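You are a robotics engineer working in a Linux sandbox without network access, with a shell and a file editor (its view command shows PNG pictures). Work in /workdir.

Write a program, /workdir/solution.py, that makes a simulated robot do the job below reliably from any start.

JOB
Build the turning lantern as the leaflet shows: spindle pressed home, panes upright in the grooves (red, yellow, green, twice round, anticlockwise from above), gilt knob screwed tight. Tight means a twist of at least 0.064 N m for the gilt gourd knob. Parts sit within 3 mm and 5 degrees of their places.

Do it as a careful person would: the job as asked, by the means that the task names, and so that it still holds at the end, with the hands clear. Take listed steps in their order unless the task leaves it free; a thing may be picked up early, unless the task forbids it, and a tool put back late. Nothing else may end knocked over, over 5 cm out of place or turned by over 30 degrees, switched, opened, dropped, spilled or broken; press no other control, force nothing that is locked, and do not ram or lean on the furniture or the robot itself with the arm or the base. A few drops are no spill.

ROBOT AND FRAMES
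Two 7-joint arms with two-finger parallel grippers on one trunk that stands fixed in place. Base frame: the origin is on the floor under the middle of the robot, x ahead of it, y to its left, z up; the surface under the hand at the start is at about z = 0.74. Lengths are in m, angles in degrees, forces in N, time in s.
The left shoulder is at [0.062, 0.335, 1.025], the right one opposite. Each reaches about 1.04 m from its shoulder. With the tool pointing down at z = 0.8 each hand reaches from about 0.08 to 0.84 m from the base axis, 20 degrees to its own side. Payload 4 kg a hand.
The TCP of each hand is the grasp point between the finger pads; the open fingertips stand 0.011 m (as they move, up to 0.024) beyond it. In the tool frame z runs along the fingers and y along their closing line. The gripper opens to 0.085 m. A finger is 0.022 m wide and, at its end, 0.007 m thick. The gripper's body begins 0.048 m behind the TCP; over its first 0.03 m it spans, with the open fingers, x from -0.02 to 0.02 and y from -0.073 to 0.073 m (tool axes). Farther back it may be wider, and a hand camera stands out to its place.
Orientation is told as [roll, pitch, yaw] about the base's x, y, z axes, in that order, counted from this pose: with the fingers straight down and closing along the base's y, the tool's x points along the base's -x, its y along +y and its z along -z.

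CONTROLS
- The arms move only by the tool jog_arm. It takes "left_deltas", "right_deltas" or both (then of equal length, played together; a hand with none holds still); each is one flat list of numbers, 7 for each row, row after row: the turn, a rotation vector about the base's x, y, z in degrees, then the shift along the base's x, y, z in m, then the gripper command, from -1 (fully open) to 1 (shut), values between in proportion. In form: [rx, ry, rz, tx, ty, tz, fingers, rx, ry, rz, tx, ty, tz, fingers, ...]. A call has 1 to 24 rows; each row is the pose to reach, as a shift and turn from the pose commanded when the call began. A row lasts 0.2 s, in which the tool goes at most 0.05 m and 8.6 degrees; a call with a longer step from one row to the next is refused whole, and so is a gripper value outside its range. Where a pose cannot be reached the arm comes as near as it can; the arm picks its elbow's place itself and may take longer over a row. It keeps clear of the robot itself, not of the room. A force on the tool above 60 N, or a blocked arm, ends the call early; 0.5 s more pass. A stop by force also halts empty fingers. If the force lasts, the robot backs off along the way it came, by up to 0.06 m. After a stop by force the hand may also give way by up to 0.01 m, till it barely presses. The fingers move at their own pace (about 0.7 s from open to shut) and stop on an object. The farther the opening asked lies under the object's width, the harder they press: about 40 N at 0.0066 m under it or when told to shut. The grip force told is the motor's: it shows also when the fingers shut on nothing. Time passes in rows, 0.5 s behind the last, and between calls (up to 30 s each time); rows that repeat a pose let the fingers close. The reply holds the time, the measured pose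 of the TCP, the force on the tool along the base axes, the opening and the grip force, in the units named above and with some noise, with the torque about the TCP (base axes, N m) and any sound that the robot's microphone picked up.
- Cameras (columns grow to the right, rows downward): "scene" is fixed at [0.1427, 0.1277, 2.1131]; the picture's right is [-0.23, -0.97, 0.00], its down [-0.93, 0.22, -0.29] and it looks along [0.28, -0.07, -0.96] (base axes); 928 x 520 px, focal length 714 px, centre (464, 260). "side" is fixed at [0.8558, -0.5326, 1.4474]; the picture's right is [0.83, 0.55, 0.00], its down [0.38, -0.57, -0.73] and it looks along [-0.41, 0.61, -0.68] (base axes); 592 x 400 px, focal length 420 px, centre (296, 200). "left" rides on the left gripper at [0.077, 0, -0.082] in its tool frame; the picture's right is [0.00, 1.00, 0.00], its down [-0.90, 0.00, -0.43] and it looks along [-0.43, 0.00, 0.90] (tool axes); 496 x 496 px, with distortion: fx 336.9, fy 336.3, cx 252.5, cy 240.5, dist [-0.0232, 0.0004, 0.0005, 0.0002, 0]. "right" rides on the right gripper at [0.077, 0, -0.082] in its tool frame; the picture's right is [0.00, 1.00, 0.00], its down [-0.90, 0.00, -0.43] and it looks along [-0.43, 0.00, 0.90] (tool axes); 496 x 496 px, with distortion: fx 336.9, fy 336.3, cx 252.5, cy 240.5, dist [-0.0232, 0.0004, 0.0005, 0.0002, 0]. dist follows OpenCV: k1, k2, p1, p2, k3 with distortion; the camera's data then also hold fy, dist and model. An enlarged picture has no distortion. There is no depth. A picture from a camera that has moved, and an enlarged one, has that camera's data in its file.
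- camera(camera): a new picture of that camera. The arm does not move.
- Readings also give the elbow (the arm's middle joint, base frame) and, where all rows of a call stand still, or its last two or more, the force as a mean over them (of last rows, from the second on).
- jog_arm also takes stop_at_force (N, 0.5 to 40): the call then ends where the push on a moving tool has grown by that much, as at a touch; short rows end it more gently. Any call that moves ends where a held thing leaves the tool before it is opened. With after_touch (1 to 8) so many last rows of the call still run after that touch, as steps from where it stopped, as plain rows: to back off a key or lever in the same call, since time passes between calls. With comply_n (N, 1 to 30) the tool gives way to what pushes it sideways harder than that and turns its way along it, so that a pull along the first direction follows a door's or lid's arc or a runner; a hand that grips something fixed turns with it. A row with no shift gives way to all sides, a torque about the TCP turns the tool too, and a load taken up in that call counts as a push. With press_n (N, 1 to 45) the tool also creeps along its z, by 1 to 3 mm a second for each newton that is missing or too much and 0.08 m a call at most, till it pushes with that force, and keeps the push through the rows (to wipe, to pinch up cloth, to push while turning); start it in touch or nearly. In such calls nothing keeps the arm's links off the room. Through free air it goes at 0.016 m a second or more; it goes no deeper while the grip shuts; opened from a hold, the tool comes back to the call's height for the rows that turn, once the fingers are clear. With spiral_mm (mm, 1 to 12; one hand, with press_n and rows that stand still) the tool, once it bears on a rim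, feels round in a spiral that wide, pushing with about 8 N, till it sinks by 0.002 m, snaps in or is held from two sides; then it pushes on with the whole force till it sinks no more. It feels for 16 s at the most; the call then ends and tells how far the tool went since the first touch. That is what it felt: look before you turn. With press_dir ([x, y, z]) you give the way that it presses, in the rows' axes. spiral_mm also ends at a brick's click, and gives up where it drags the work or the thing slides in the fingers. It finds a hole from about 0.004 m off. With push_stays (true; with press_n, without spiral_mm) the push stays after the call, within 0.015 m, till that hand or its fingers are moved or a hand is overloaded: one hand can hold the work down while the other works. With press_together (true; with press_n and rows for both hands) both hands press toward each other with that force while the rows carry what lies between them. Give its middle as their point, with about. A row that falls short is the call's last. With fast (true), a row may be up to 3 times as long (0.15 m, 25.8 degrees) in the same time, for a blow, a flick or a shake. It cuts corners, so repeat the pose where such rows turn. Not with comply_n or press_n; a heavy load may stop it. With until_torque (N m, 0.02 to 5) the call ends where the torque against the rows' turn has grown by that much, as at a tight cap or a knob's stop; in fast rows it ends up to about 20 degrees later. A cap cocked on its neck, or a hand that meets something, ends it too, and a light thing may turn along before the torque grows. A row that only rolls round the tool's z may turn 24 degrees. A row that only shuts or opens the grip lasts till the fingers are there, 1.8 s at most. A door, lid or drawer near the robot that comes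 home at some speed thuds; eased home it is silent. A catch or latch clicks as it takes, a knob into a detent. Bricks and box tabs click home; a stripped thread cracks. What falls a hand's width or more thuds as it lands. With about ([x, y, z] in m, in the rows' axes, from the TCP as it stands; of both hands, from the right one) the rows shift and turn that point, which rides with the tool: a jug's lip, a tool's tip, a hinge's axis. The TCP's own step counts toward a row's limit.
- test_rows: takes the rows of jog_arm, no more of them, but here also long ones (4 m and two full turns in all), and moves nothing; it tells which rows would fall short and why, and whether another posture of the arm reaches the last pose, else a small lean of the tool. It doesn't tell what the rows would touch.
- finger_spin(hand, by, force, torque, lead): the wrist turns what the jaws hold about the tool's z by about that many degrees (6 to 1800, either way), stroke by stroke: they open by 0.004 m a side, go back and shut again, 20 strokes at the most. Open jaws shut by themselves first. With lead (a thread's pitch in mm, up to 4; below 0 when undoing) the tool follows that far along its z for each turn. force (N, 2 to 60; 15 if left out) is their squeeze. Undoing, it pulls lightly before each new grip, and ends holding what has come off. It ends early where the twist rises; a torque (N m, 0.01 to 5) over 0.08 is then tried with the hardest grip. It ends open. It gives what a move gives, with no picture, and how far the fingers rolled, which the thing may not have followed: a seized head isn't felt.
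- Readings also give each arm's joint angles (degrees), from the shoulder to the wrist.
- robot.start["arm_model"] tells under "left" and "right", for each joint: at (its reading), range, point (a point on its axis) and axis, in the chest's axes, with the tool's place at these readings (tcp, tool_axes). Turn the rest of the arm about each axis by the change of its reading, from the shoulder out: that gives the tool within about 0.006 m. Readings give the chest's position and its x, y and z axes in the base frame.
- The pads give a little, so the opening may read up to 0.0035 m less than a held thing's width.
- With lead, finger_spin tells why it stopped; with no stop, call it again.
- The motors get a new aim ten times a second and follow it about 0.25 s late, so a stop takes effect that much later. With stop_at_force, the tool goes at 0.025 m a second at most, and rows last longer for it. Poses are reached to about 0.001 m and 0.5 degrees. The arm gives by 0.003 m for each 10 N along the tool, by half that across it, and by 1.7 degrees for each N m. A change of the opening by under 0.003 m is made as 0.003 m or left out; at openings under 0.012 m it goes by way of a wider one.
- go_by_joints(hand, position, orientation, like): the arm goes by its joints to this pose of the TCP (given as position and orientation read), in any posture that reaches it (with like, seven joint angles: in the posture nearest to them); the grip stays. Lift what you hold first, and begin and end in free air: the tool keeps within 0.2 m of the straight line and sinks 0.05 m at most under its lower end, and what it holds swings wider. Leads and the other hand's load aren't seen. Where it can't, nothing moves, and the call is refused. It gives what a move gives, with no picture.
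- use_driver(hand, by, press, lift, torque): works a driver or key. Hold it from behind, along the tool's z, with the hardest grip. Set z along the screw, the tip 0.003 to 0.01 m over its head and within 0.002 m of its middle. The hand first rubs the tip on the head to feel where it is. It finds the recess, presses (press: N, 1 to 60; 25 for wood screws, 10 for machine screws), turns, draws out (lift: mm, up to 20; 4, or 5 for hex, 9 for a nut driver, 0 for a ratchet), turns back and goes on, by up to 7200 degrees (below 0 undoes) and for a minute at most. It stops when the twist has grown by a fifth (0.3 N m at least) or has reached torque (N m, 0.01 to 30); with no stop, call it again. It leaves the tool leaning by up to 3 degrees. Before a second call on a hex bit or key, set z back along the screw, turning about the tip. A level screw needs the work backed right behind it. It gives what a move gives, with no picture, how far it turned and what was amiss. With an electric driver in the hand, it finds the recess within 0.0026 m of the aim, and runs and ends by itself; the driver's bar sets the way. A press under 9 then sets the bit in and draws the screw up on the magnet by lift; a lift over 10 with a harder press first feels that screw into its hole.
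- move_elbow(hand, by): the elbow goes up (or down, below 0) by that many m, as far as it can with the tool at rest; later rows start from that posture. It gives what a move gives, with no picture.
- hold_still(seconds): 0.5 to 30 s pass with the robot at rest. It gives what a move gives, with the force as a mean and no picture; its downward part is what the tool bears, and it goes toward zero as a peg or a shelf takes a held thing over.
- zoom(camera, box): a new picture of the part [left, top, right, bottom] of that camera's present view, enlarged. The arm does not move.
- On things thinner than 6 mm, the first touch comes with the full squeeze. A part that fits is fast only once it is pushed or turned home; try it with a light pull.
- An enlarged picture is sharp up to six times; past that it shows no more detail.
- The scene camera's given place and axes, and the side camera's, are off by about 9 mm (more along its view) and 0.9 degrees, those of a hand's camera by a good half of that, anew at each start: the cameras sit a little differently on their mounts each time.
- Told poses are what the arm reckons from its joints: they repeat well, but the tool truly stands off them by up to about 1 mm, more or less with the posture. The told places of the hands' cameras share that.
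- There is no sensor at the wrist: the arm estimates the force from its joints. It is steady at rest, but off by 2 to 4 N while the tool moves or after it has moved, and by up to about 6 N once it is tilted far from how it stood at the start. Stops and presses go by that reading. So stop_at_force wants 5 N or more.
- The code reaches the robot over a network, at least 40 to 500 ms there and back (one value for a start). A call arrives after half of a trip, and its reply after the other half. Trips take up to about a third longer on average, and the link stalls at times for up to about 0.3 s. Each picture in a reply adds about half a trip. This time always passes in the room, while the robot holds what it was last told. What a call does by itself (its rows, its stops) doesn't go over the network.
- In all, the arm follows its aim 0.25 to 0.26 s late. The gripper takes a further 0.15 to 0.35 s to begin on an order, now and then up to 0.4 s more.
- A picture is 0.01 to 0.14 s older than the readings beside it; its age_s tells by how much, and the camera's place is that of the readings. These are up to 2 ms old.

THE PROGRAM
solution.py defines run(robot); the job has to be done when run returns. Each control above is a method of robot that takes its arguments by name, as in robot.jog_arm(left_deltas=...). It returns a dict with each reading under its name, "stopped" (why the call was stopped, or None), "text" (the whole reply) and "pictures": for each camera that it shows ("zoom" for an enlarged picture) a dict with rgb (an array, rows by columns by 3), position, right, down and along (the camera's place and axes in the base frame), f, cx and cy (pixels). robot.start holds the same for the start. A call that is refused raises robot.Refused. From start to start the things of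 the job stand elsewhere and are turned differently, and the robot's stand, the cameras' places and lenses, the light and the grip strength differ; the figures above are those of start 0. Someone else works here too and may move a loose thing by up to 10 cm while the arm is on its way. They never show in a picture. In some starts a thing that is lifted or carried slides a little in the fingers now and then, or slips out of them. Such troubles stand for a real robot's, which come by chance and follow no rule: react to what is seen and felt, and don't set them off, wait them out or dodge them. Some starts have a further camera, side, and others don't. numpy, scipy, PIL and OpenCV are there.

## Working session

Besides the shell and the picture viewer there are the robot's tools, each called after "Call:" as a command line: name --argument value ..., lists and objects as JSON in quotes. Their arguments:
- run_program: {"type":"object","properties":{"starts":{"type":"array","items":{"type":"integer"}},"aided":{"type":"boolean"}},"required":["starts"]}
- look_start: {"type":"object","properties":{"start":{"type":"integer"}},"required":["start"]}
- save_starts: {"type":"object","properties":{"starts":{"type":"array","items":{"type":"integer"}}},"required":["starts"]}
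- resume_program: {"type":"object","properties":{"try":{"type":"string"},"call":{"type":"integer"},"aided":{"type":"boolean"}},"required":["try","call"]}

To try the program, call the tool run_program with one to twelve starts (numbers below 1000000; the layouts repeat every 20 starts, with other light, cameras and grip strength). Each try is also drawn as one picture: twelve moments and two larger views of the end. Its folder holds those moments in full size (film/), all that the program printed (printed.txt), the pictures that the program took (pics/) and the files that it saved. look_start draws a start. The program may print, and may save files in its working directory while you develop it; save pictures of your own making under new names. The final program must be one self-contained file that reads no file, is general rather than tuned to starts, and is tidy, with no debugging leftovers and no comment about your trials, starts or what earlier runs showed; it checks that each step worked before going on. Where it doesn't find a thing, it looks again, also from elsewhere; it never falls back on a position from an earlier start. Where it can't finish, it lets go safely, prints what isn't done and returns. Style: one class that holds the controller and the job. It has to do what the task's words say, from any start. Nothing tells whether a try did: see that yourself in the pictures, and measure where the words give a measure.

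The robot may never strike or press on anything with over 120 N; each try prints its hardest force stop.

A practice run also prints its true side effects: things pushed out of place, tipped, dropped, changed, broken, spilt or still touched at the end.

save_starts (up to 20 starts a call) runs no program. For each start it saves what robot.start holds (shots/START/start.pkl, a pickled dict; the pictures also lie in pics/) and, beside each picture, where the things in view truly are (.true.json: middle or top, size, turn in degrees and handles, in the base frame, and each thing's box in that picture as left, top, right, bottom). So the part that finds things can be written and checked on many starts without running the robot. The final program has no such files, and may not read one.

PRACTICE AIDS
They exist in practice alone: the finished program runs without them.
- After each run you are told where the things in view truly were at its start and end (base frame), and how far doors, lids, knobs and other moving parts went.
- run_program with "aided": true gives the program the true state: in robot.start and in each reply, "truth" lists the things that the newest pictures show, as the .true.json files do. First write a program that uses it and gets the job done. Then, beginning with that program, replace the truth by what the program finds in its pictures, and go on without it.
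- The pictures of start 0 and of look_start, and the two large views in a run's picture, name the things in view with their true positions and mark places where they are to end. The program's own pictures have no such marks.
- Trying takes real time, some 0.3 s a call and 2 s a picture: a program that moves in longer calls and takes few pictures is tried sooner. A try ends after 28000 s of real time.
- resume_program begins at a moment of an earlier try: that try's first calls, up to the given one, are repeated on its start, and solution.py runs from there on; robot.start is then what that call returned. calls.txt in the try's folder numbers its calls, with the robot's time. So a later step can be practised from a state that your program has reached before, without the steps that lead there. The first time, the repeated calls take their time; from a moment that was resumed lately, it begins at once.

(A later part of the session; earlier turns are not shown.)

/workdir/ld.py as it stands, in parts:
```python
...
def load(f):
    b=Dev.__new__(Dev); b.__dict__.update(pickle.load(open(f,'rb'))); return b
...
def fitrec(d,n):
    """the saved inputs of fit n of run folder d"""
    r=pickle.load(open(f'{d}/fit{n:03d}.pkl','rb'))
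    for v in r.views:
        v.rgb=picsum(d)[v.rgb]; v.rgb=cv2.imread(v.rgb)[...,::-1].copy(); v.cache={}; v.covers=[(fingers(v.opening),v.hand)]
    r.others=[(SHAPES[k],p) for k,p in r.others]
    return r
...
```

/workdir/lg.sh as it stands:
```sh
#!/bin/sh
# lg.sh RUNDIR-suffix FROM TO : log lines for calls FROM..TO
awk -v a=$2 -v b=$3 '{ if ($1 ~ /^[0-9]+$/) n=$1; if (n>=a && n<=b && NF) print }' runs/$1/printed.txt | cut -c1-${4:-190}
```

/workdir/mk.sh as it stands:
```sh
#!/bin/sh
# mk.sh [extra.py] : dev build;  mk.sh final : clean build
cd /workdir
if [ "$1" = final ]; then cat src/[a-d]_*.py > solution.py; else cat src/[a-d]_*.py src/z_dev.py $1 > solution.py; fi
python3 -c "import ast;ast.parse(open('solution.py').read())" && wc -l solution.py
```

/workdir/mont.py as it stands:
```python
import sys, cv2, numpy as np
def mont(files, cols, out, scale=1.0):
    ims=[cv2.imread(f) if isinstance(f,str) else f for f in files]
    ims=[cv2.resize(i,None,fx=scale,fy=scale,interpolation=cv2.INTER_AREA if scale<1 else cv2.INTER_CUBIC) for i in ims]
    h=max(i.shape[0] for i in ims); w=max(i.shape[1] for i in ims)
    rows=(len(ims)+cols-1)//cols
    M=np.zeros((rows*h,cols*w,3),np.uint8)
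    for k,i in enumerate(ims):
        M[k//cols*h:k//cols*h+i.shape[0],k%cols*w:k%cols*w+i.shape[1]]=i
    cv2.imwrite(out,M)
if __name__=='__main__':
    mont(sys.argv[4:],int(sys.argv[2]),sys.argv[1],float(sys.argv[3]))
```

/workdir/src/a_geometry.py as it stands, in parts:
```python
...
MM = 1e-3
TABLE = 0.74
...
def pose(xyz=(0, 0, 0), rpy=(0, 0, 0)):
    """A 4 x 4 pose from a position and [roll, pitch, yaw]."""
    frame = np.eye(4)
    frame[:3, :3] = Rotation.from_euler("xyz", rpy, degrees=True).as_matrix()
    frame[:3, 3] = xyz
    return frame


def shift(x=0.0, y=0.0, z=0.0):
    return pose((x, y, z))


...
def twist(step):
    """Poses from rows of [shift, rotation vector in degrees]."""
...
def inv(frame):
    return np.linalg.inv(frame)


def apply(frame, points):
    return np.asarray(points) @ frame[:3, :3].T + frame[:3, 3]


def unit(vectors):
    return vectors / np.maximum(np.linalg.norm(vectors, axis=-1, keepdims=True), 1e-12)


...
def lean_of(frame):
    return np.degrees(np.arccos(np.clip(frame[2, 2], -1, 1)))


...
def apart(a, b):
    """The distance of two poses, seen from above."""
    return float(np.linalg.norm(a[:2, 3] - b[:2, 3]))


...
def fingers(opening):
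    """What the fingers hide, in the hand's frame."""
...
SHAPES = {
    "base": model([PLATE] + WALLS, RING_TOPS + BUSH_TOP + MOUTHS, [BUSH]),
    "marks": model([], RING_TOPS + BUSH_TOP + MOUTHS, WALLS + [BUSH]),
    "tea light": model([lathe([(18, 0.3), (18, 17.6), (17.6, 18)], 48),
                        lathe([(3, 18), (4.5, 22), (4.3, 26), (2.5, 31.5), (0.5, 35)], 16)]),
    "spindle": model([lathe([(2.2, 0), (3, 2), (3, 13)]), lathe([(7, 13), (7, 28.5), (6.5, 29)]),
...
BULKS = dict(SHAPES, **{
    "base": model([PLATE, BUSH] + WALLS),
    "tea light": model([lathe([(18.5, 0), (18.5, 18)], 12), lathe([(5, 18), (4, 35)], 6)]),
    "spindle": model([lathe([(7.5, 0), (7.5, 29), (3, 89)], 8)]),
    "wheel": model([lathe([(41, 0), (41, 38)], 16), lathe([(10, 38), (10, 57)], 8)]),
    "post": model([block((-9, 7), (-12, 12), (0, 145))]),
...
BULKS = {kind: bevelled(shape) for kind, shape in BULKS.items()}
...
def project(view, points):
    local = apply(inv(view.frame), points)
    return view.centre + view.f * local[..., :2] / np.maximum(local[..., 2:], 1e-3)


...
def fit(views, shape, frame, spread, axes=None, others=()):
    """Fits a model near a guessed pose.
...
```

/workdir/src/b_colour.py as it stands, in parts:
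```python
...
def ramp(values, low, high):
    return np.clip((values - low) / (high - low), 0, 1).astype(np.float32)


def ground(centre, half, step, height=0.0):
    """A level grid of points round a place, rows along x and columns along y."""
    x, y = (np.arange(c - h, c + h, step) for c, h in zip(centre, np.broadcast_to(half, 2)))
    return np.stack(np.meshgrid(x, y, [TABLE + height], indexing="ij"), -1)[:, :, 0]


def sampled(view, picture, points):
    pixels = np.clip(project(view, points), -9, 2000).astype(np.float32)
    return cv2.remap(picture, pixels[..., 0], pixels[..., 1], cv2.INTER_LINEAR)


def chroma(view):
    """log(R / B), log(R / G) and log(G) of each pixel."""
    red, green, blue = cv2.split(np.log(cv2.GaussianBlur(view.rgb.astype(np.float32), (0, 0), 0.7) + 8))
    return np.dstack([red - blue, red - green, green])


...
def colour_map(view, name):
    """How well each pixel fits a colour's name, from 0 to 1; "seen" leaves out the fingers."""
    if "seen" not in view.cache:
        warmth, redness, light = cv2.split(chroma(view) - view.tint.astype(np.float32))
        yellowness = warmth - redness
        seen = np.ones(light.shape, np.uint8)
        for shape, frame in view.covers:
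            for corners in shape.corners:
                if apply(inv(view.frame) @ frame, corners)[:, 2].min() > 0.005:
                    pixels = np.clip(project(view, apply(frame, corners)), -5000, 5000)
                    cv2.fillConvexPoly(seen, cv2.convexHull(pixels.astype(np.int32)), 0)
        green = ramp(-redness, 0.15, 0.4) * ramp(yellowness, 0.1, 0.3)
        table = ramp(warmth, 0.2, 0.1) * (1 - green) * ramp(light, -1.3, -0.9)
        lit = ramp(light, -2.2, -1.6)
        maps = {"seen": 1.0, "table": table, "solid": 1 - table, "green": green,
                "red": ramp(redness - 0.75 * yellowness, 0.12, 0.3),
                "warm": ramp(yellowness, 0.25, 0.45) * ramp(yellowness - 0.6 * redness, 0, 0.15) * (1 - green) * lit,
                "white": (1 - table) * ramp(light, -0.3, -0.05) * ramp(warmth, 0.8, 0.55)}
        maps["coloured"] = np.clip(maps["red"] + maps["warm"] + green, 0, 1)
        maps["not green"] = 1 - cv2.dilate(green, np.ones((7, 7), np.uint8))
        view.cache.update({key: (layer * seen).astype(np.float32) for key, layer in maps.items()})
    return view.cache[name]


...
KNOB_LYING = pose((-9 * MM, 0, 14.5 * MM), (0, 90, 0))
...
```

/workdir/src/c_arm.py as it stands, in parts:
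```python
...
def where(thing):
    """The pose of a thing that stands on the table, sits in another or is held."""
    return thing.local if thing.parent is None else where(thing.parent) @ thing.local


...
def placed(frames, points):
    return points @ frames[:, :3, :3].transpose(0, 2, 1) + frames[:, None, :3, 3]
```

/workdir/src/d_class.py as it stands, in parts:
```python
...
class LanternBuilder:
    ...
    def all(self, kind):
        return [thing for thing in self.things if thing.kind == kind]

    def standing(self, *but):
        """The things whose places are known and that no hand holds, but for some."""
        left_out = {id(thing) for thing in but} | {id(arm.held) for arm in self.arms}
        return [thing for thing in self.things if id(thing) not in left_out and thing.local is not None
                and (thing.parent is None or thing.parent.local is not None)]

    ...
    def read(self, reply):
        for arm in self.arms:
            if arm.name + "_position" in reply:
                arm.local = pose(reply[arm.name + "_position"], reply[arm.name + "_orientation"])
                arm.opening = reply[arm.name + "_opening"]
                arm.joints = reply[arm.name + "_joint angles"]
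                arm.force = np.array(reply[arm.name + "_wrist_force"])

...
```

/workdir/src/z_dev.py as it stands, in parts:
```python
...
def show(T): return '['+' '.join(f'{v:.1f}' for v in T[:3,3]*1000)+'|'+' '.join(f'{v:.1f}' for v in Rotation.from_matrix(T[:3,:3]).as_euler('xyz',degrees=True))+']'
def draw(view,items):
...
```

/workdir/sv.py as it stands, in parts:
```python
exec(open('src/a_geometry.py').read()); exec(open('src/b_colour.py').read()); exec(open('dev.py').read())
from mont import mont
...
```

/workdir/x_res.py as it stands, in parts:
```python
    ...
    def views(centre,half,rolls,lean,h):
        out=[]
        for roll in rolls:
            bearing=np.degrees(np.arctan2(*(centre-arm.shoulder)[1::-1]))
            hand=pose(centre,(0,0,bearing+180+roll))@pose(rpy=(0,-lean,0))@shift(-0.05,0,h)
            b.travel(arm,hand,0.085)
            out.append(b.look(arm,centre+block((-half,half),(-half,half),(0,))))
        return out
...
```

View /workdir/v/m.jpg

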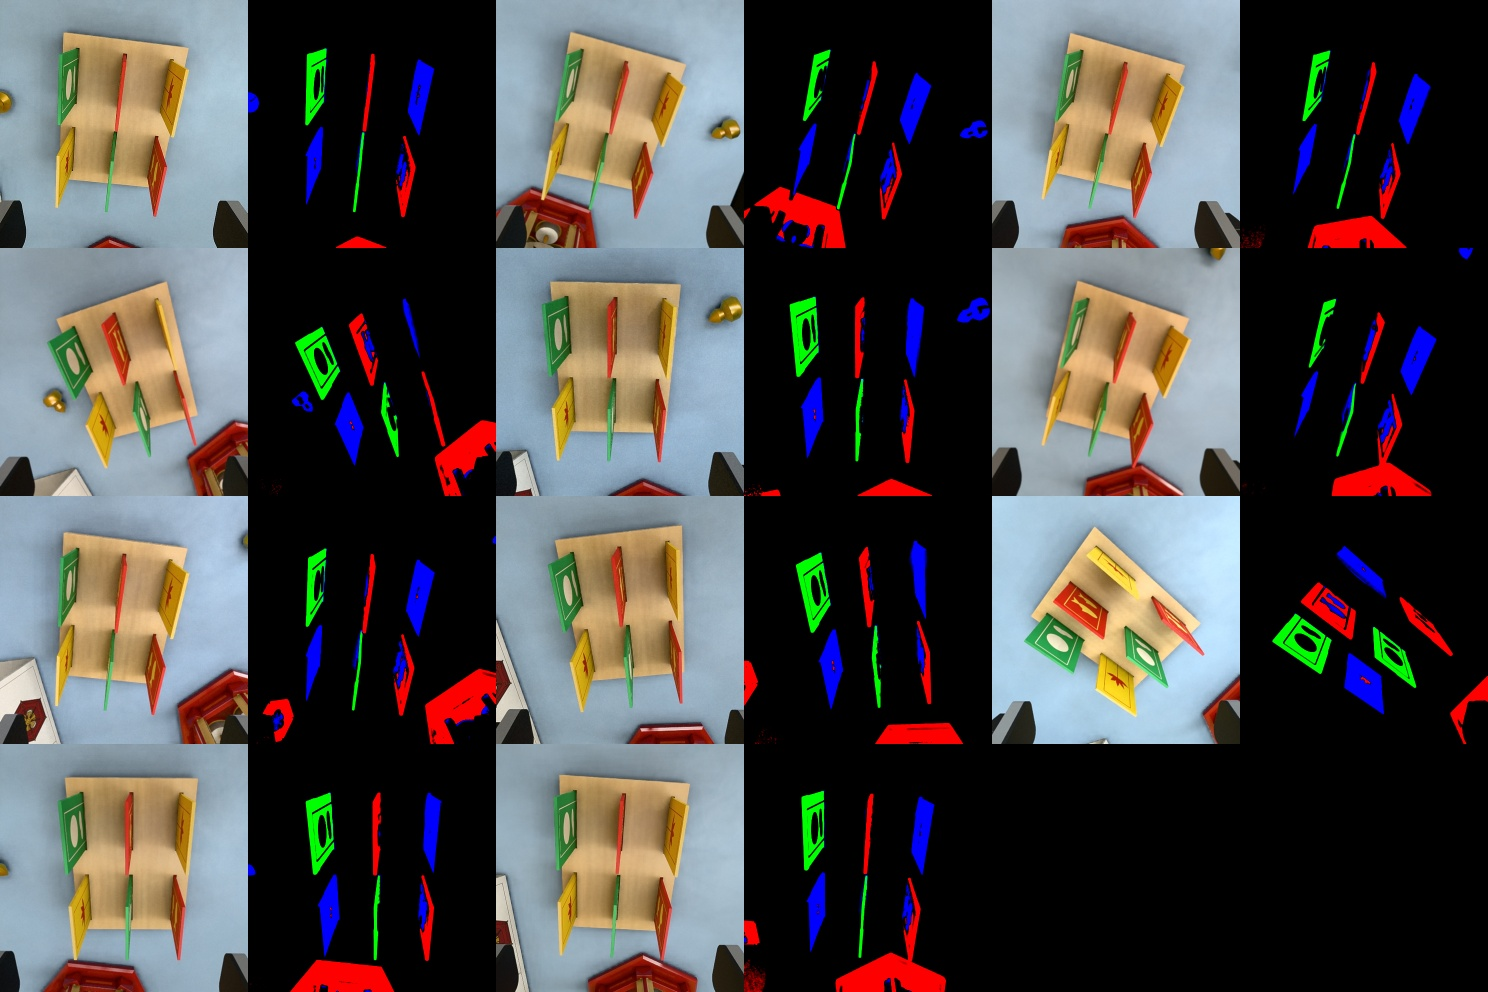

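```bash
cd /workdir && python3 - <<'P'
import re
s=open('src/b_colour.py').read()
s=s.replace('''                "white": (1 - table)''','''                "yellow": ramp(yellowness, 0.75, 1.0) * ramp(yellowness - 1.4 * redness, 0, 0.2) * (1 - green),
                "white": (1 - table)''')
s+='''

def depth_map(view, items):
    """For each pixel, how far ahead the nearest of some (model, pose) pairs lies."""
    depth = np.full(view.rgb.shape[:2], 9.0, np.float32)
    for shape, frame in items:
        for planes, corners in zip(shape.planes, shape.corners):
            ahead = apply(inv(view.frame) @ frame, corners)[:, 2]
            planes = planes @ inv(frame) @ view.frame
            planes = planes[planes[:, 3] > 0]
            if ahead.min() > 0.005 and len(planes):
                rows, columns = np.nonzero(filled(view, apply(frame, corners)))
                rays = np.column_stack([(np.column_stack([columns, rows]) - view.centre) / view.f, np.ones(len(rows))])
                hits = (planes[:, 3] / np.maximum(-rays @ planes[:, :3].T, 1e-9)).max(1)
                depth[rows, columns] = np.minimum(depth[rows, columns], np.minimum(hits, ahead.max()))
    return depth


def evidence(view, colour, known):
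    """Notes in a view where a colour shows that the known things do not explain (1), and where not (-1)."""
    found = cv2.morphologyEx((colour_map(view, colour) > 0.5).astype(np.uint8), cv2.MORPH_CLOSE, np.ones((5, 5)))
    cv2.drawContours(found, cv2.findContours(found, cv2.RETR_EXTERNAL, cv2.CHAIN_APPROX_SIMPLE)[0], -1, 1, -1)
    alike = [(BULKS[thing.kind], where(thing)) for thing in known if colour == "solid" or "rack" not in thing.kind]
    explained = cv2.dilate((depth_map(view, alike) < 9).astype(np.float32), np.ones((7, 7)))
    view.depth = depth_map(view, [(SHAPES[thing.kind], where(thing)) for thing in known])
    view.evidence = (2 * found - 1.0 - 0.9 * found * explained).astype(np.float32) * colour_map(view, "seen")


def surface(shape, count=200):
    """Points spread over a model's faces, and normals as long as the share of its area that each stands for."""
    hulls = [ConvexHull(corners) for corners in shape.corners]
    a, b, c = np.vstack([hull.points[hull.simplices] for hull in hulls]).transpose(1, 0, 2)
    areas = np.cumsum(np.linalg.norm(np.cross(b - a, c - a), axis=1))
    face = np.searchsorted(areas, (np.arange(count) + 0.5) / count * areas[-1])
    u, v = (np.arange(count)[:, None] * ratio % 1 for ratio in (0.754878, 0.569840))
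    points = a[face] + np.sqrt(u) * ((1 - v) * b[face] + v * c[face] - a[face])
    return points, np.vstack([hull.equations[:, :3] for hull in hulls])[face] / count


def cover(views, shape, seeds):
    """The pose near some seed points in which a model covers the views' evidence best."""
    points, faces = surface(shape)
    middle, corners = points.mean(0), np.vstack(shape.corners)
    random = np.random.default_rng(2)
    frames = np.tile(np.eye(4), (4000, 1, 1))
    frames[:, :3, :3] = Rotation.random(len(frames), random_state=3).as_matrix()
    frames[:, :3, 3] = seeds[random.integers(len(seeds), size=len(frames))]
    for size in np.geomspace(1, 0.02, 16):
        frames[:, 2, 3] += np.maximum(TABLE - placed(frames, corners - middle)[..., 2].min(1), 0)
        score = np.zeros(len(frames))
        for view in views:
            local = inv(view.frame) @ frames
            seen = placed(local, points - middle)
            facing = np.maximum(-(unit(seen) * (faces @ local[:, :3, :3].transpose(0, 2, 1))).sum(2), 0)
            pixels = (view.centre + view.f * seen[..., :2] / np.maximum(seen[..., 2:], 1e-3)).astype(np.float32)
            value, depth = (cv2.remap(layer, pixels, None, cv2.INTER_LINEAR) for layer in (view.evidence, view.depth))
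            score += (facing * value * (seen[..., 2] < depth + 0.004)).sum(1)
        best = frames[np.argsort(-score)[:int(10 + 90 * size)]]
        steps = random.normal(0, size, (1200, 6)) * random.uniform(0.2, 1, (1200, 1)) * (0.02, 0.02, 0.02, 25, 25, 25)
        frames = np.vstack([best, best[random.integers(len(best), size=len(steps))] @ twist(steps)])
    return best[0] @ shift(*-middle), score.max()
'''
s=s.replace('''                    pixels = np.clip(project(view, apply(frame, corners)), -5000, 5000)
                    cv2.fillConvexPoly(seen, cv2.convexHull(pixels.astype(np.int32)), 0)
''','''                    seen &= 1 - filled(view, apply(frame, corners))
''')
s=s.replace('''def chroma(view):''','''def filled(view, corners):
    """The pixels that a convex piece covers."""
    pixels = np.clip(project(view, corners), -5000, 5000).round().astype(np.int32)
    return cv2.fillConvexPoly(np.zeros(view.rgb.shape[:2], np.uint8), cv2.convexHull(pixels), 1)


def chroma(view):''')
open('src/b_colour.py','w').write(s)
P
./mk.sh; cat >> ld.py <<'P'
def views_of(f):
    V=pickle.load(open(f,'rb'))
    for v in V: v.cache={}; v.covers=[(fingers(v.opening),v.hand)]
    return V
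def rectify(v,frame,k=4):
    x,z=np.meshgrid(np.arange(-36,36,1/k),np.arange(112,-4,-1/k))
    return sampled(v,v.rgb,apply(frame,np.dstack([x,0*x,z])*MM))[...,::-1]
P
cat > t1.py <<'P'
from ld import *
from mont import mont
import time
b=load('runs/020_start30/state0289.pkl'); V=views_of('runs/022_start30/va.pkl')
part=[p for p in b.all('pane') if p.local is None][0]
t=time.time()
for v in V: evidence(v,'red',b.standing())
print(time.time()-t)
pts=np.vstack([ground(part.lost_at[:2,3],0.2,0.006,h).reshape(-1,3) for h in np.arange(0.002,0.1,0.008)])
sc=sum(sampled(v,v.evidence,pts.reshape(-1,67,3)).ravel() for v in V)
seeds=pts[np.argsort(-sc)[:150]]; print(np.sort(sc)[::-1][[0,50,149]],seeds.mean(0))
fr,s=cover(V,SHAPES['pane'],seeds); print(show(fr),s,time.time()-t)
others=[(SHAPES[o.kind],where(o)) for o in b.standing() if apart(where(o),fr)<.2]
f=fit(V,SHAPES['pane'],fr,(2,2,2,2,2,2),fr@shift(0,0,0.054),others); print(show(f.pose),f.support,f.step)
mont([draw(v,[(SHAPES['pane'],f.pose,others)]) for v in V]+[(127+127*v.evidence).astype(np.uint8)[...,None].repeat(3,2) for v in V]+[rectify(v,f.pose) for v in V],4,'v/m.jpg',0.8)
P
python3 t1.py
```

```text
1625 solution.py
0.42446041107177734
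[4.    2.547 0.3  ] [ 0.649 -0.184  0.808]
[524.1 -82.3 782.3|105.7 -13.2 121.4] 0.03545886922424475 1.6925115585327148
[522.5 -82.5 782.7|104.4 -13.4 120.7] 0.45724868080783326 [ 0.     0.001 -0.001 -1.467 -0.635  0.319]
```

View /workdir/v/m.jpg

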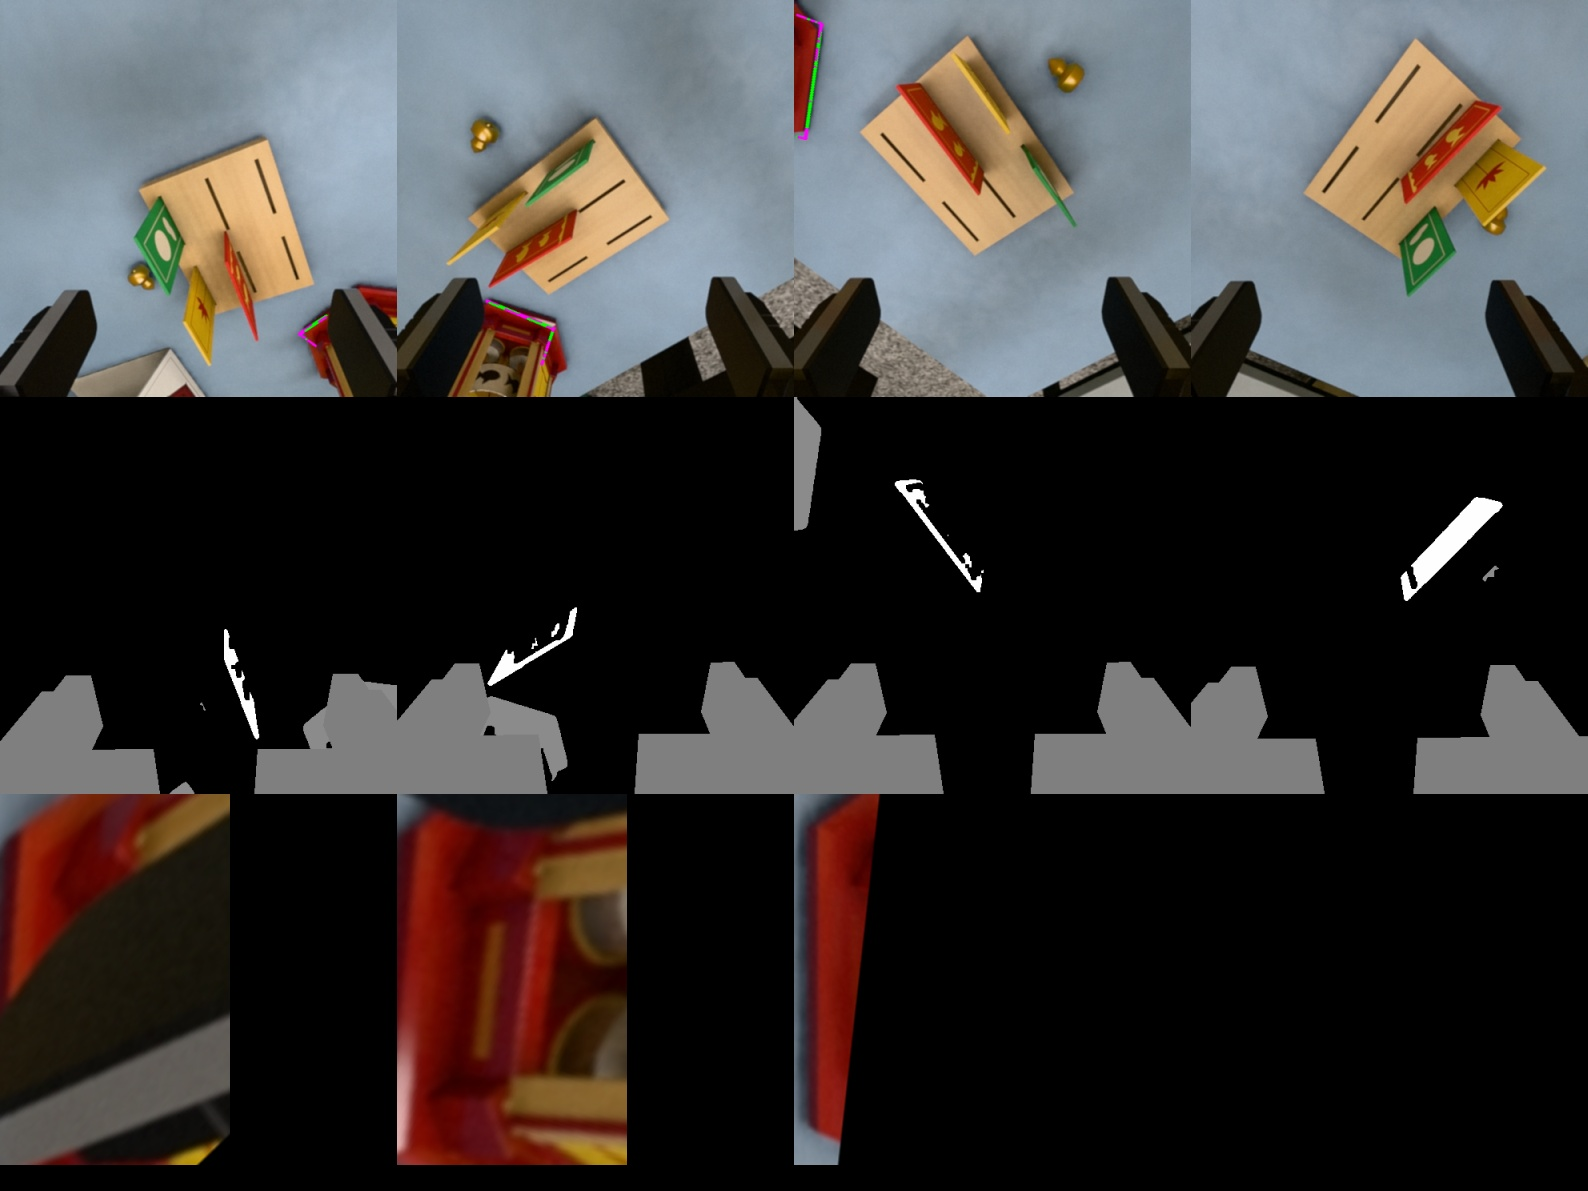

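```bash
cd /workdir && python3 - <<'P'
s=open('src/b_colour.py').read()
s=s.replace('''                "yellow": ramp(yellowness, 0.75, 1.0) * ramp(yellowness - 1.4 * redness, 0, 0.2) * (1 - green),
''','')
s=s.replace('''        maps["not green"]''','''        maps["vivid"] = np.clip(maps["red"] + green + ramp(warmth, 1.15, 1.4), 0, 1)
        maps["not green"]''')
s=s.replace("- 0.9 * found * explained","- found * explained")
s=s.replace("(facing * value * (seen","(facing * np.maximum(value, 0.8 * size - 1) * (seen")
open('src/b_colour.py','w').write(s)
P
./mk.sh; sed -i "s/evidence(v,'red'/evidence(v,'vivid'/" t1.py; python3 t1.py
```

```text
1625 solution.py
0.41628289222717285
[4. 4. 4.] [ 0.653 -0.205  0.792]
[648.0 -254.2 798.0|167.6 -89.2 95.8] 0.5305181541348226 1.7010841369628906
[648.1 -254.3 796.0|122.1 -89.6 141.3] 0.7658745643043513 [-0.001  0.    -0.    -0.048  0.618 -0.129]
```

View /workdir/v/m.jpg

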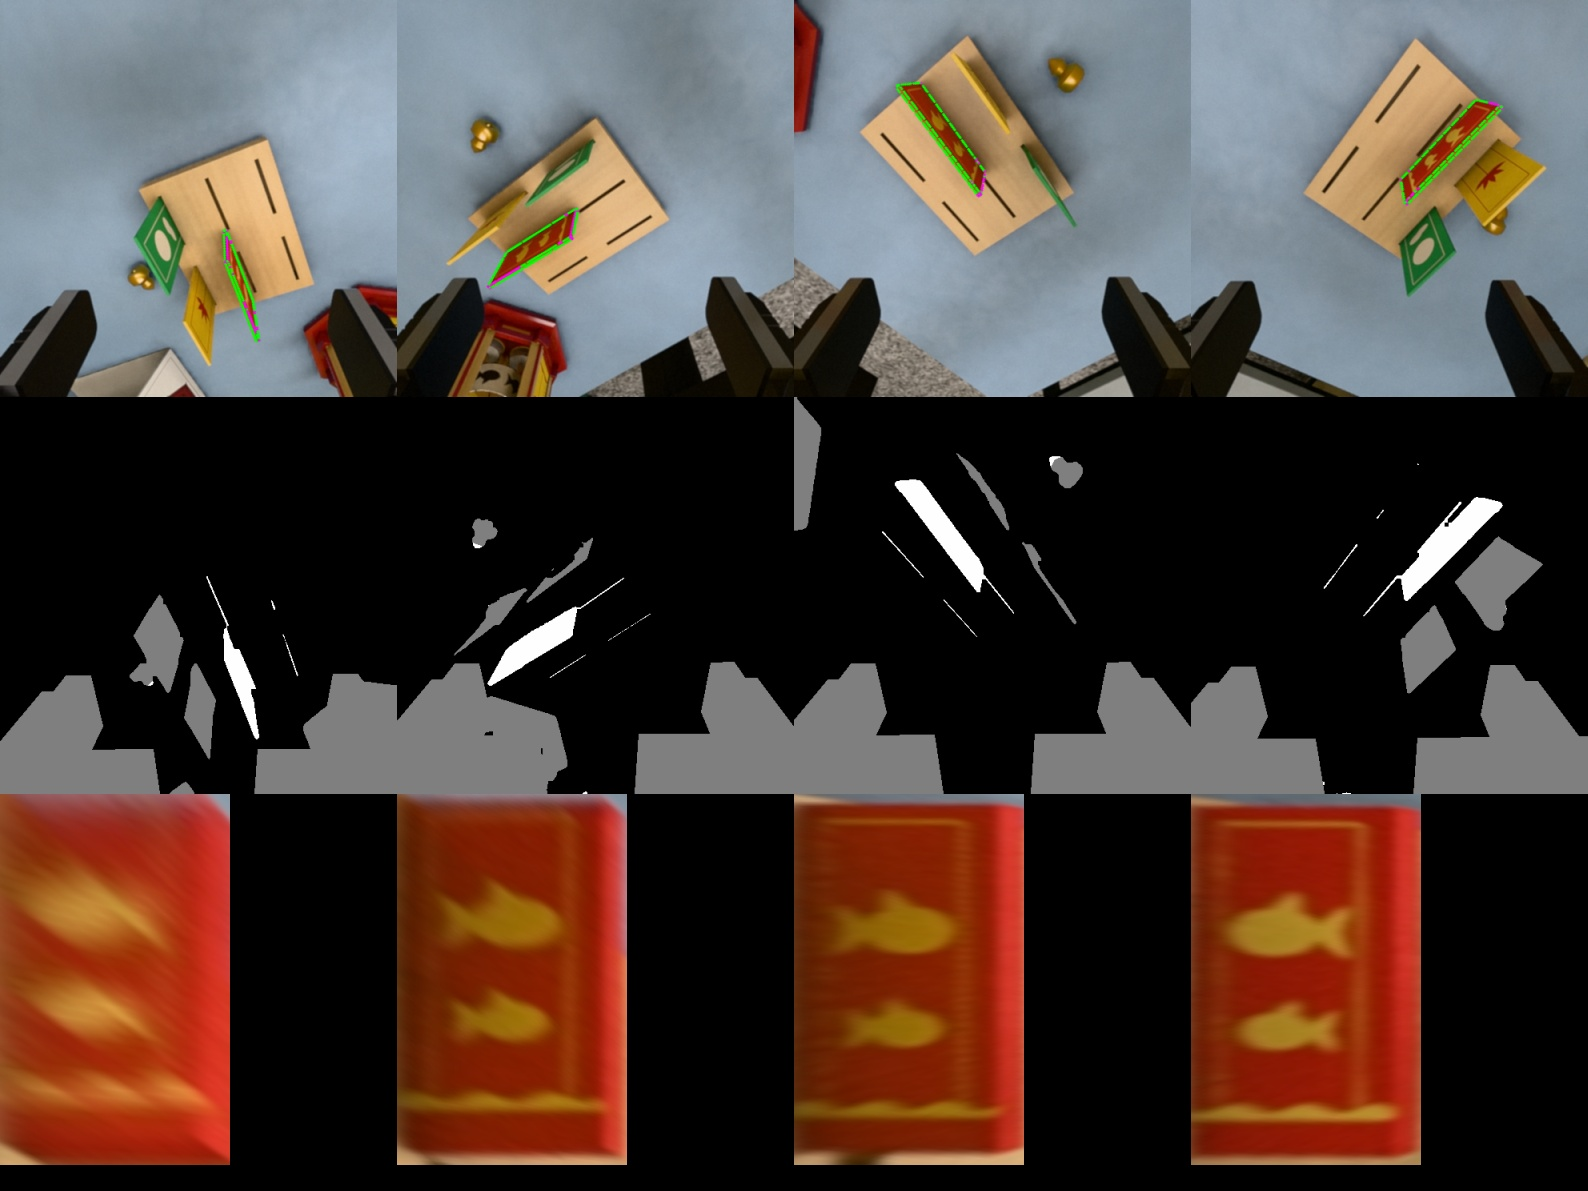

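```bash
cd /workdir && for r in 020_start30 020_start33 020_start34 020_start35 020_start38; do echo == $r; grep -a "fit#\|fin " runs/$r/printed.txt | tail -4 | cut -c1-170; grep -a "fit#.* roof" runs/$r/printed.txt | tail -1 | cut -c1-150;  done; ./lg.sh 019_start23 300 420 160 | grep -av "jog" | tail -32
```

```text
== 020_start30
 419 1073.5   fit#164 knob [534.9 5.0 932.1|0.3 -0.7 -49.0] step [-0.3, -0.5, -1.2, 0.3, -0.7, 0.0] sup 0.64 n500 t0.4
 421 1088.3   fin r 0 {'by': 360, 'force': 15, 'torque': 0.12, 'lead': 1.0} [535.5 4.3 959.0|0.4 0.3 147.4] w41.5 F [0.1, 0.1, 0.8] j3 7 j7 -64 STOP at the wrist rose to 
 423 1090.0   fit#165 knob [534.9 4.6 932.2|0.1 -0.8 -49.0] step [0.3, -0.3, 0.0, 0.1, -0.8, 0.0] sup 0.62 n500 t0.4
 425 1092.3   fit#166 knob [535.0 4.8 933.8|0.0 -0.5 -49.0] step [1.4, 0.7, 3.8, 0.0, -0.5, 0.0] sup 0.55 n500 t0.4
 393  856.5   fit#158 roof [533.5 5.6 886.9|-0.1 -0.0 -3.9] step [-0.3, -0.0, 0.9, -0.2, -0.1, 0.0] sup 0.62 n770 t0.5
== 020_start33
 396  990.1   fit#166 knob [485.3 62.0 932.1|0.7 0.6 -159.1] step [0.7, -0.0, -0.8, 0.7, 0.6, 0.0] sup 0.60 n500 t0.4
 398 1004.5   fin r 0 {'by': 360, 'force': 15, 'torque': 0.12, 'lead': 1.0} [485.7 61.4 959.8|0.2 -0.1 110.4] w41.5 F [0.5, 0.6, 0.0] j3 14 j7 -105 STOP at the wrist rose
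 400 1005.7   fit#167 knob [485.3 61.8 932.0|0.7 0.4 -159.1] step [0.0, 0.2, -0.1, 0.7, 0.4, 0.0] sup 0.58 n500 t0.4
 402 1007.6   fit#168 knob [485.2 61.9 932.9|0.6 -0.1 -159.1] step [-0.6, 1.3, 2.9, 0.6, -0.1, 0.0] sup 0.55 n500 t0.4
 370  776.4   fit#160 roof [483.8 62.8 886.8|0.1 -0.1 -53.9] step [-0.4, -0.0, 0.8, 0.1, -0.3, -0.0] sup 0.60 n689 t0.6
== 020_start34
 407  957.2   fit#172 knob [485.7 61.8 932.1|0.3 -0.4 -61.3] step [-0.5, -0.2, -1.0, 0.3, -0.4, 0.0] sup 0.65 n500 t0.4
 409  971.0   fin r 0 {'by': 360, 'force': 15, 'torque': 0.12, 'lead': 1.0} [485.4 61.4 958.8|0.3 -0.1 104.4] w42.0 F [3.2, -0.4, -0.6] j3 16 j7 -110 STOP at the wrist ro
 411  972.6   fit#173 knob [484.9 61.9 931.8|0.1 -0.5 -61.3] step [-0.5, -0.6, -0.2, 0.1, -0.5, 0.0] sup 0.62 n500 t0.4
 413  974.2   fit#174 knob [484.9 61.8 932.7|-0.4 -0.9 -61.3] step [1.4, -0.5, 2.7, -0.4, -0.9, 0.0] sup 0.57 n500 t0.4
 381  746.8   fit#166 roof [484.4 63.6 887.3|-0.1 -0.0 -1.1] step [-0.1, 0.7, 1.3, -0.2, -0.2, 0.1] sup 0.62 n759 t0.6
== 020_start35
 369  880.6   fit#154 knob [458.8 -43.4 932.0|0.7 0.5 -146.6] step [0.0, -0.0, -0.7, 0.7, 0.5, 0.0] sup 0.65 n500 t0.4
 371  894.3   fin r 0 {'by': 360, 'force': 15, 'torque': 0.12, 'lead': 1.0} [458.3 -43.0 958.6|0.1 -0.1 124.4] w41.7 F [0.5, -0.7, -1.8] j3 27 j7 -78 STOP at the wrist ro
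 373  895.8   fit#155 knob [458.8 -43.5 931.6|0.9 0.2 -146.6] step [0.0, 0.1, -0.4, 0.9, 0.2, 0.0] sup 0.62 n500 t0.4
 375  897.4   fit#156 knob [459.0 -43.8 932.3|0.9 0.0 -146.6] step [-0.3, 1.5, 2.3, 0.9, 0.0, 0.0] sup 0.57 n500 t0.4
 343  662.8   fit#148 roof [458.1 -42.6 886.6|0.0 0.1 33.4] step [-0.1, 0.2, 0.6, 0.2, 0.1, 0.1] sup 0.59 n734 t0.6
== 020_start38
 388  898.1   fit#160 knob [501.5 -81.8 930.8|0.0 -0.8 -73.1] step [-0.3, 0.5, -1.3, 0.0, -0.8, 0.0] sup 0.61 n500 t0.4
 390  911.8   fin r 0 {'by': 360, 'force': 15, 'torque': 0.12, 'lead': 1.0} [500.8 -81.9 957.4|-0.2 0.3 92.7] w42.0 F [-0.5, 0.9, 0.2] j3 27 j7 -104 STOP at the wrist ros
 392  912.8   fit#161 knob [501.3 -81.7 930.8|-0.2 -0.7 -73.1] step [-0.1, -0.2, -0.0, -0.2, -0.7, 0.0] sup 0.63 n500 t0.4
 394  914.4   fit#162 knob [501.4 -81.8 931.5|-0.3 -0.6 -73.1] step [1.1, -1.0, 1.5, -0.3, -0.6, 0.0] sup 0.54 n500 t0.4
 362  684.2   fit#154 roof [502.2 -80.4 886.8|0.1 -0.1 1.6] step [-0.3, -0.1, 0.8, -0.0, -0.1, -0.1] sup 0.59 n699 t0.6
 355  723.6   fit#156 knob [589.6 -481.6 754.5|61.7 90.0 0.0] step [2.2, 0.0, 0.0, 0.0, 0.0, -5.5] sup 0.34 n462 t0.3
 355  723.6   fit#157 knob [589.8 -481.5 754.5|62.3 90.0 0.0] step [-7.0, 1.0, 0.0, 0.0, 0.0, -14.3] sup 0.32 n464 t0.2
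 355  723.6   fit#158 knob [584.9 -476.2 740.0|0.0 0.0 0.0] step [-0.1, 5.0, 0.0, -0.0, 0.0, -0.0] sup 0.18 n400 t0.1
 355  723.6   fit#159 knob [604.7 -499.8 740.0|0.0 0.0 0.0] step [-1.4, 5.4, 0.0, 0.0, 0.0, 0.0] sup 0.17 n482 t0.1
 356  723.6   fit#160 knob [590.0 -481.9 754.5|63.7 90.0 0.0] step [2.6, -0.1, -0.0, -0.0, -0.0, -7.5] sup 0.39 n197 t0.2
 356  723.6   fit#161 knob [588.1 -483.4 754.5|48.1 90.0 0.0] step [-5.5, 1.2, 0.0, -0.0, 0.0, -0.1] sup 0.38 n199 t0.1
 356  723.6   fit#162 knob [575.6 -386.2 754.5|161.0 90.0 0.0] step [-3.8, -0.8, -0.0, -0.0, 0.0, -5.0] sup 0.16 n91 t0.0
 356  723.6   fit#163 knob [585.5 -476.9 740.0|0.0 0.0 0.0] step [-1.6, 3.8, -0.0, -0.0, -0.0, 0.0] sup 0.23 n174 t0.1
 356  723.6   fit#164 knob [604.8 -500.0 740.0|0.0 0.0 0.0] step [-0.3, 6.2, 0.0, 0.0, -0.0, -0.0] sup 0.20 n209 t0.1
TROUBLE the knob is not where it was seen
 379  763.4 SURVEY leaflet [790.0 -25.0 740.0|0.0 0.0 -2.0]; base [551.9 -23.8 740.0|0.0 0.0 101.5]; post rack [640.0 310.0 740.0|0.0 0.0 -14.0]; pane rack [600
 379  763.4 INSTALL knob
 382  769.1   fit#165 knob [865.2 178.0 754.5|-77.2 90.0 0.0] step [-2.2, -3.2, 0.0, 0.0, 0.0, 5.2] sup 0.13 n403 t0.3
 382  769.1   fit#166 knob [931.6 198.3 754.5|-162.6 90.0 0.0] step [-3.4, 3.1, 0.0, 0.0, 0.0, -5.4] sup 0.14 n416 t0.2
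 382  769.1   fit#167 knob [946.9 201.2 740.0|0.0 0.0 0.0] step [0.9, -0.8, 0.0, 0.0, 0.0, 0.0] sup 0.12 n43 t0.0
 382  769.1   fit#168 knob [872.3 195.4 740.0|0.0 0.0 0.0] step [-2.2, -4.1, 0.0, 0.0, 0.0, 0.0] sup 0.11 n500 t0.1
 382  769.1   fit#169 knob [910.1 194.2 740.0|0.0 0.0 0.0] step [-0.4, -0.8, 0.0, 0.0, 0.0, 0.0] sup 0.08 n500 t0.1
 383  769.1   fit#170 knob [935.0 197.0 754.5|-158.8 90.0 0.0] step [-3.2, 1.4, -0.0, -0.0, 0.0, -9.2] sup 0.28 n75 t0.1
 383  769.1   fit#171 knob [836.1 189.6 754.5|-165.4 90.0 0.0] step [-4.0, -0.9, -0.0, -0.0, -0.0, -2.6] sup 0.26 n106 t0.0
 383  769.1   fit#172 knob [946.0 202.0 740.0|0.0 0.0 0.0] step [0.0, 0.0, 0.0, 0.0, 0.0, 0.0] sup 0.00 n0 t0.0
 383  769.1   fit#173 knob [818.1 187.1 740.0|0.0 0.0 0.0] step [1.6, -6.9, -0.0, 0.0, -0.0, -0.0] sup 0.22 n113 t0.0
 383  769.1   fit#174 knob [925.3 209.1 740.0|0.0 0.0 0.0] step [5.3, 3.1, 0.0, 0.0, -0.0, -0.0] sup 0.25 n82 t0.0
TROUBLE the knob is not where it was seen
 406  809.3 SURVEY leaflet [790.0 -25.0 740.0|0.0 0.0 -2.0]; base [551.9 -23.8 740.0|0.0 0.0 101.5]; post rack [640.0 310.0 740.0|0.0 0.0 -14.0]; pane rack [600
 406  809.3 INSTALL knob
 409  814.3   fit#175 knob [498.0 182.3 740.0|0.0 0.0 0.0] step [-1.0, 4.3, 0.0, 0.0, 0.0, 0.0] sup 0.04 n500 t0.3
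 410  814.3   fit#176 knob [589.3 237.6 754.5|-78.2 90.0 0.0] step [-2.1, -3.6, -0.0, -0.0, 0.0, -5.8] sup 0.58 n41 t0.1
 410  814.3   fit#177 knob [652.8 242.0 754.5|36.4 90.0 0.0] step [3.2, 4.5, 0.0, -0.0, 0.0, -12.4] sup 0.47 n45 t0.0
 410  814.3   fit#178 knob [498.1 173.8 740.0|0.0 0.0 0.0] step [-0.9, -4.2, 0.0, -0.0, -0.0, 0.0] sup 0.05 n120 t0.1
 410  814.3   fit#179 knob [593.0 250.1 740.0|0.0 0.0 0.0] step [4.5, -5.4, -0.0, 0.0, -0.0, 0.0] sup 0.49 n27 t0.0
 410  814.3   fit#180 knob [659.4 236.1 740.0|0.0 0.0 0.0] step [0.4, 6.1, -0.0, 0.0, -0.0, -0.0] sup 0.74 n18 t0.0
TROUBLE the knob cannot be reached
```

```bash
cd /workdir && cat > t2.py <<'P'
from ld import *
from mont import mont
import re
ims=[]
for d in ['runs/019_start23']+sorted(glob.glob('runs/020_*')):
    txt=open(d+'/printed.txt',errors='ignore').read()
    seen=set()
    for call,n,rest in re.findall(r' *(\d+) +[\d.]+ +fit#(\d+) knob \[(.*)',txt):
        if ' 90.0 ' not in rest or call in seen or int(rest.split(' n')[1].split()[0])<350: continue
        seen.add(call)
        if len(seen)>3 and '019' not in d: break
        r=fitrec(d,int(n)); P=r.result.pose; place=P@inv(KNOB_LYING)
        res=[]
        for rest_ in (KNOB_LYING,pose((-8*MM,0,18.3*MM),(0,113.7,0))):
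            res.append(fit(r.views,SHAPES['knob'],place@rest_,(5,5,0,0,0,15),place))
        best=max(res,key=lambda f:f.support)
        pl=best.pose@shift(0,0,0.009); pl[:3,:3]=place[:3,:3]
        free=fit(r.views,SHAPES['knob'],best.pose,(2,2,1.5,0,12,6),pl)
        print(d[5:],call,[round(f.support,2) for f in res],'free lean %.1f z %.1f sup %.2f'%(lean_of(free.pose),(free.pose[2,3]-TABLE)*1e3,free.support))
        if best is res[1] or len(ims)<3: ims.append(draw(r.views[0],[(SHAPES['knob'],best.pose,[])]))
mont(ims[:12],6,'v/m.jpg',0.55)
P
python3 t2.py
```

```text
019_start23 338 [0.68, 0.35] free lean 90.3 z 13.8 sup 0.71
019_start23 340 [0.69, 0.31] free lean 90.3 z 13.8 sup 0.73
019_start23 342 [0.55, 0.29] free lean 92.8 z 14.4 sup 0.60
019_start23 352 [0.12, 0.11] free lean 76.0 z 12.3 sup 0.12
019_start23 355 [0.33, 0.64] free lean 113.4 z 18.2 sup 0.65
019_start23 382 [0.14, 0.15] free lean 116.5 z 19.1 sup 0.20
020_start27 113 [0.7, 0.37] free lean 90.1 z 14.0 sup 0.71
020_start27 115 [0.67, 0.35] free lean 91.5 z 14.9 sup 0.73
020_start27 396 [0.23, 0.33] free lean 130.4 z 19.5 sup 0.52
020_start29 333 [0.67, 0.23] free lean 89.6 z 13.7 sup 0.71
020_start29 335 [0.7, 0.25] free lean 89.7 z 14.2 sup 0.72
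020_start29 337 [0.63, 0.34] free lean 91.2 z 14.5 sup 0.70
020_start30 371 [0.6, 0.22] free lean 89.6 z 14.6 sup 0.61
020_start30 373 [0.62, 0.22] free lean 89.7 z 14.6 sup 0.63
020_start30 376 [0.65, 0.33] free lean 90.9 z 14.8 sup 0.69
020_start31 79 [0.74, 0.38] free lean 89.8 z 13.7 sup 0.76
020_start31 81 [0.67, 0.35] free lean 91.3 z 14.9 sup 0.71
020_start32 320 [0.69, 0.23] free lean 89.9 z 14.1 sup 0.69
020_start32 322 [0.69, 0.22] free lean 89.8 z 14.0 sup 0.70
020_start32 324 [0.65, 0.35] free lean 91.5 z 15.2 sup 0.69
020_start33 131 [0.58, 0.31] free lean 89.5 z 13.7 sup 0.60
020_start33 133 [0.62, 0.26] free lean 89.2 z 14.2 sup 0.66
020_start33 348 [0.58, 0.2] free lean 89.9 z 14.3 sup 0.58
020_start34 347 [0.71, 0.3] free lean 89.5 z 14.4 sup 0.72
020_start34 349 [0.67, 0.26] free lean 90.0 z 14.4 sup 0.68
020_start34 351 [0.7, 0.41] free lean 88.8 z 14.6 sup 0.73
020_start35 321 [0.71, 0.46] free lean 89.9 z 14.8 sup 0.71
020_start35 323 [0.75, 0.31] free lean 89.4 z 14.7 sup 0.77
020_start35 325 [0.69, 0.35] free lean 90.6 z 14.7 sup 0.70
020_start36 359 [0.67, 0.42] free lean 90.3 z 13.7 sup 0.71
020_start36 361 [0.66, 0.44] free lean 90.2 z 13.6 sup 0.70
020_start36 363 [0.68, 0.33] free lean 90.8 z 14.3 sup 0.72
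020_start37 336 [0.6, 0.26] free lean 89.9 z 14.7 sup 0.60
020_start37 338 [0.66, 0.2] free lean 89.7 z 14.5 sup 0.66
020_start37 341 [0.65, 0.35] free lean 90.9 z 14.8 sup 0.66
020_start38 328 [0.67, 0.21] free lean 89.8 z 14.5 sup 0.68
020_start38 330 [0.7, 0.24] free lean 89.8 z 14.4 sup 0.70
020_start38 332 [0.67, 0.39] free lean 89.0 z 14.2 sup 0.77
```

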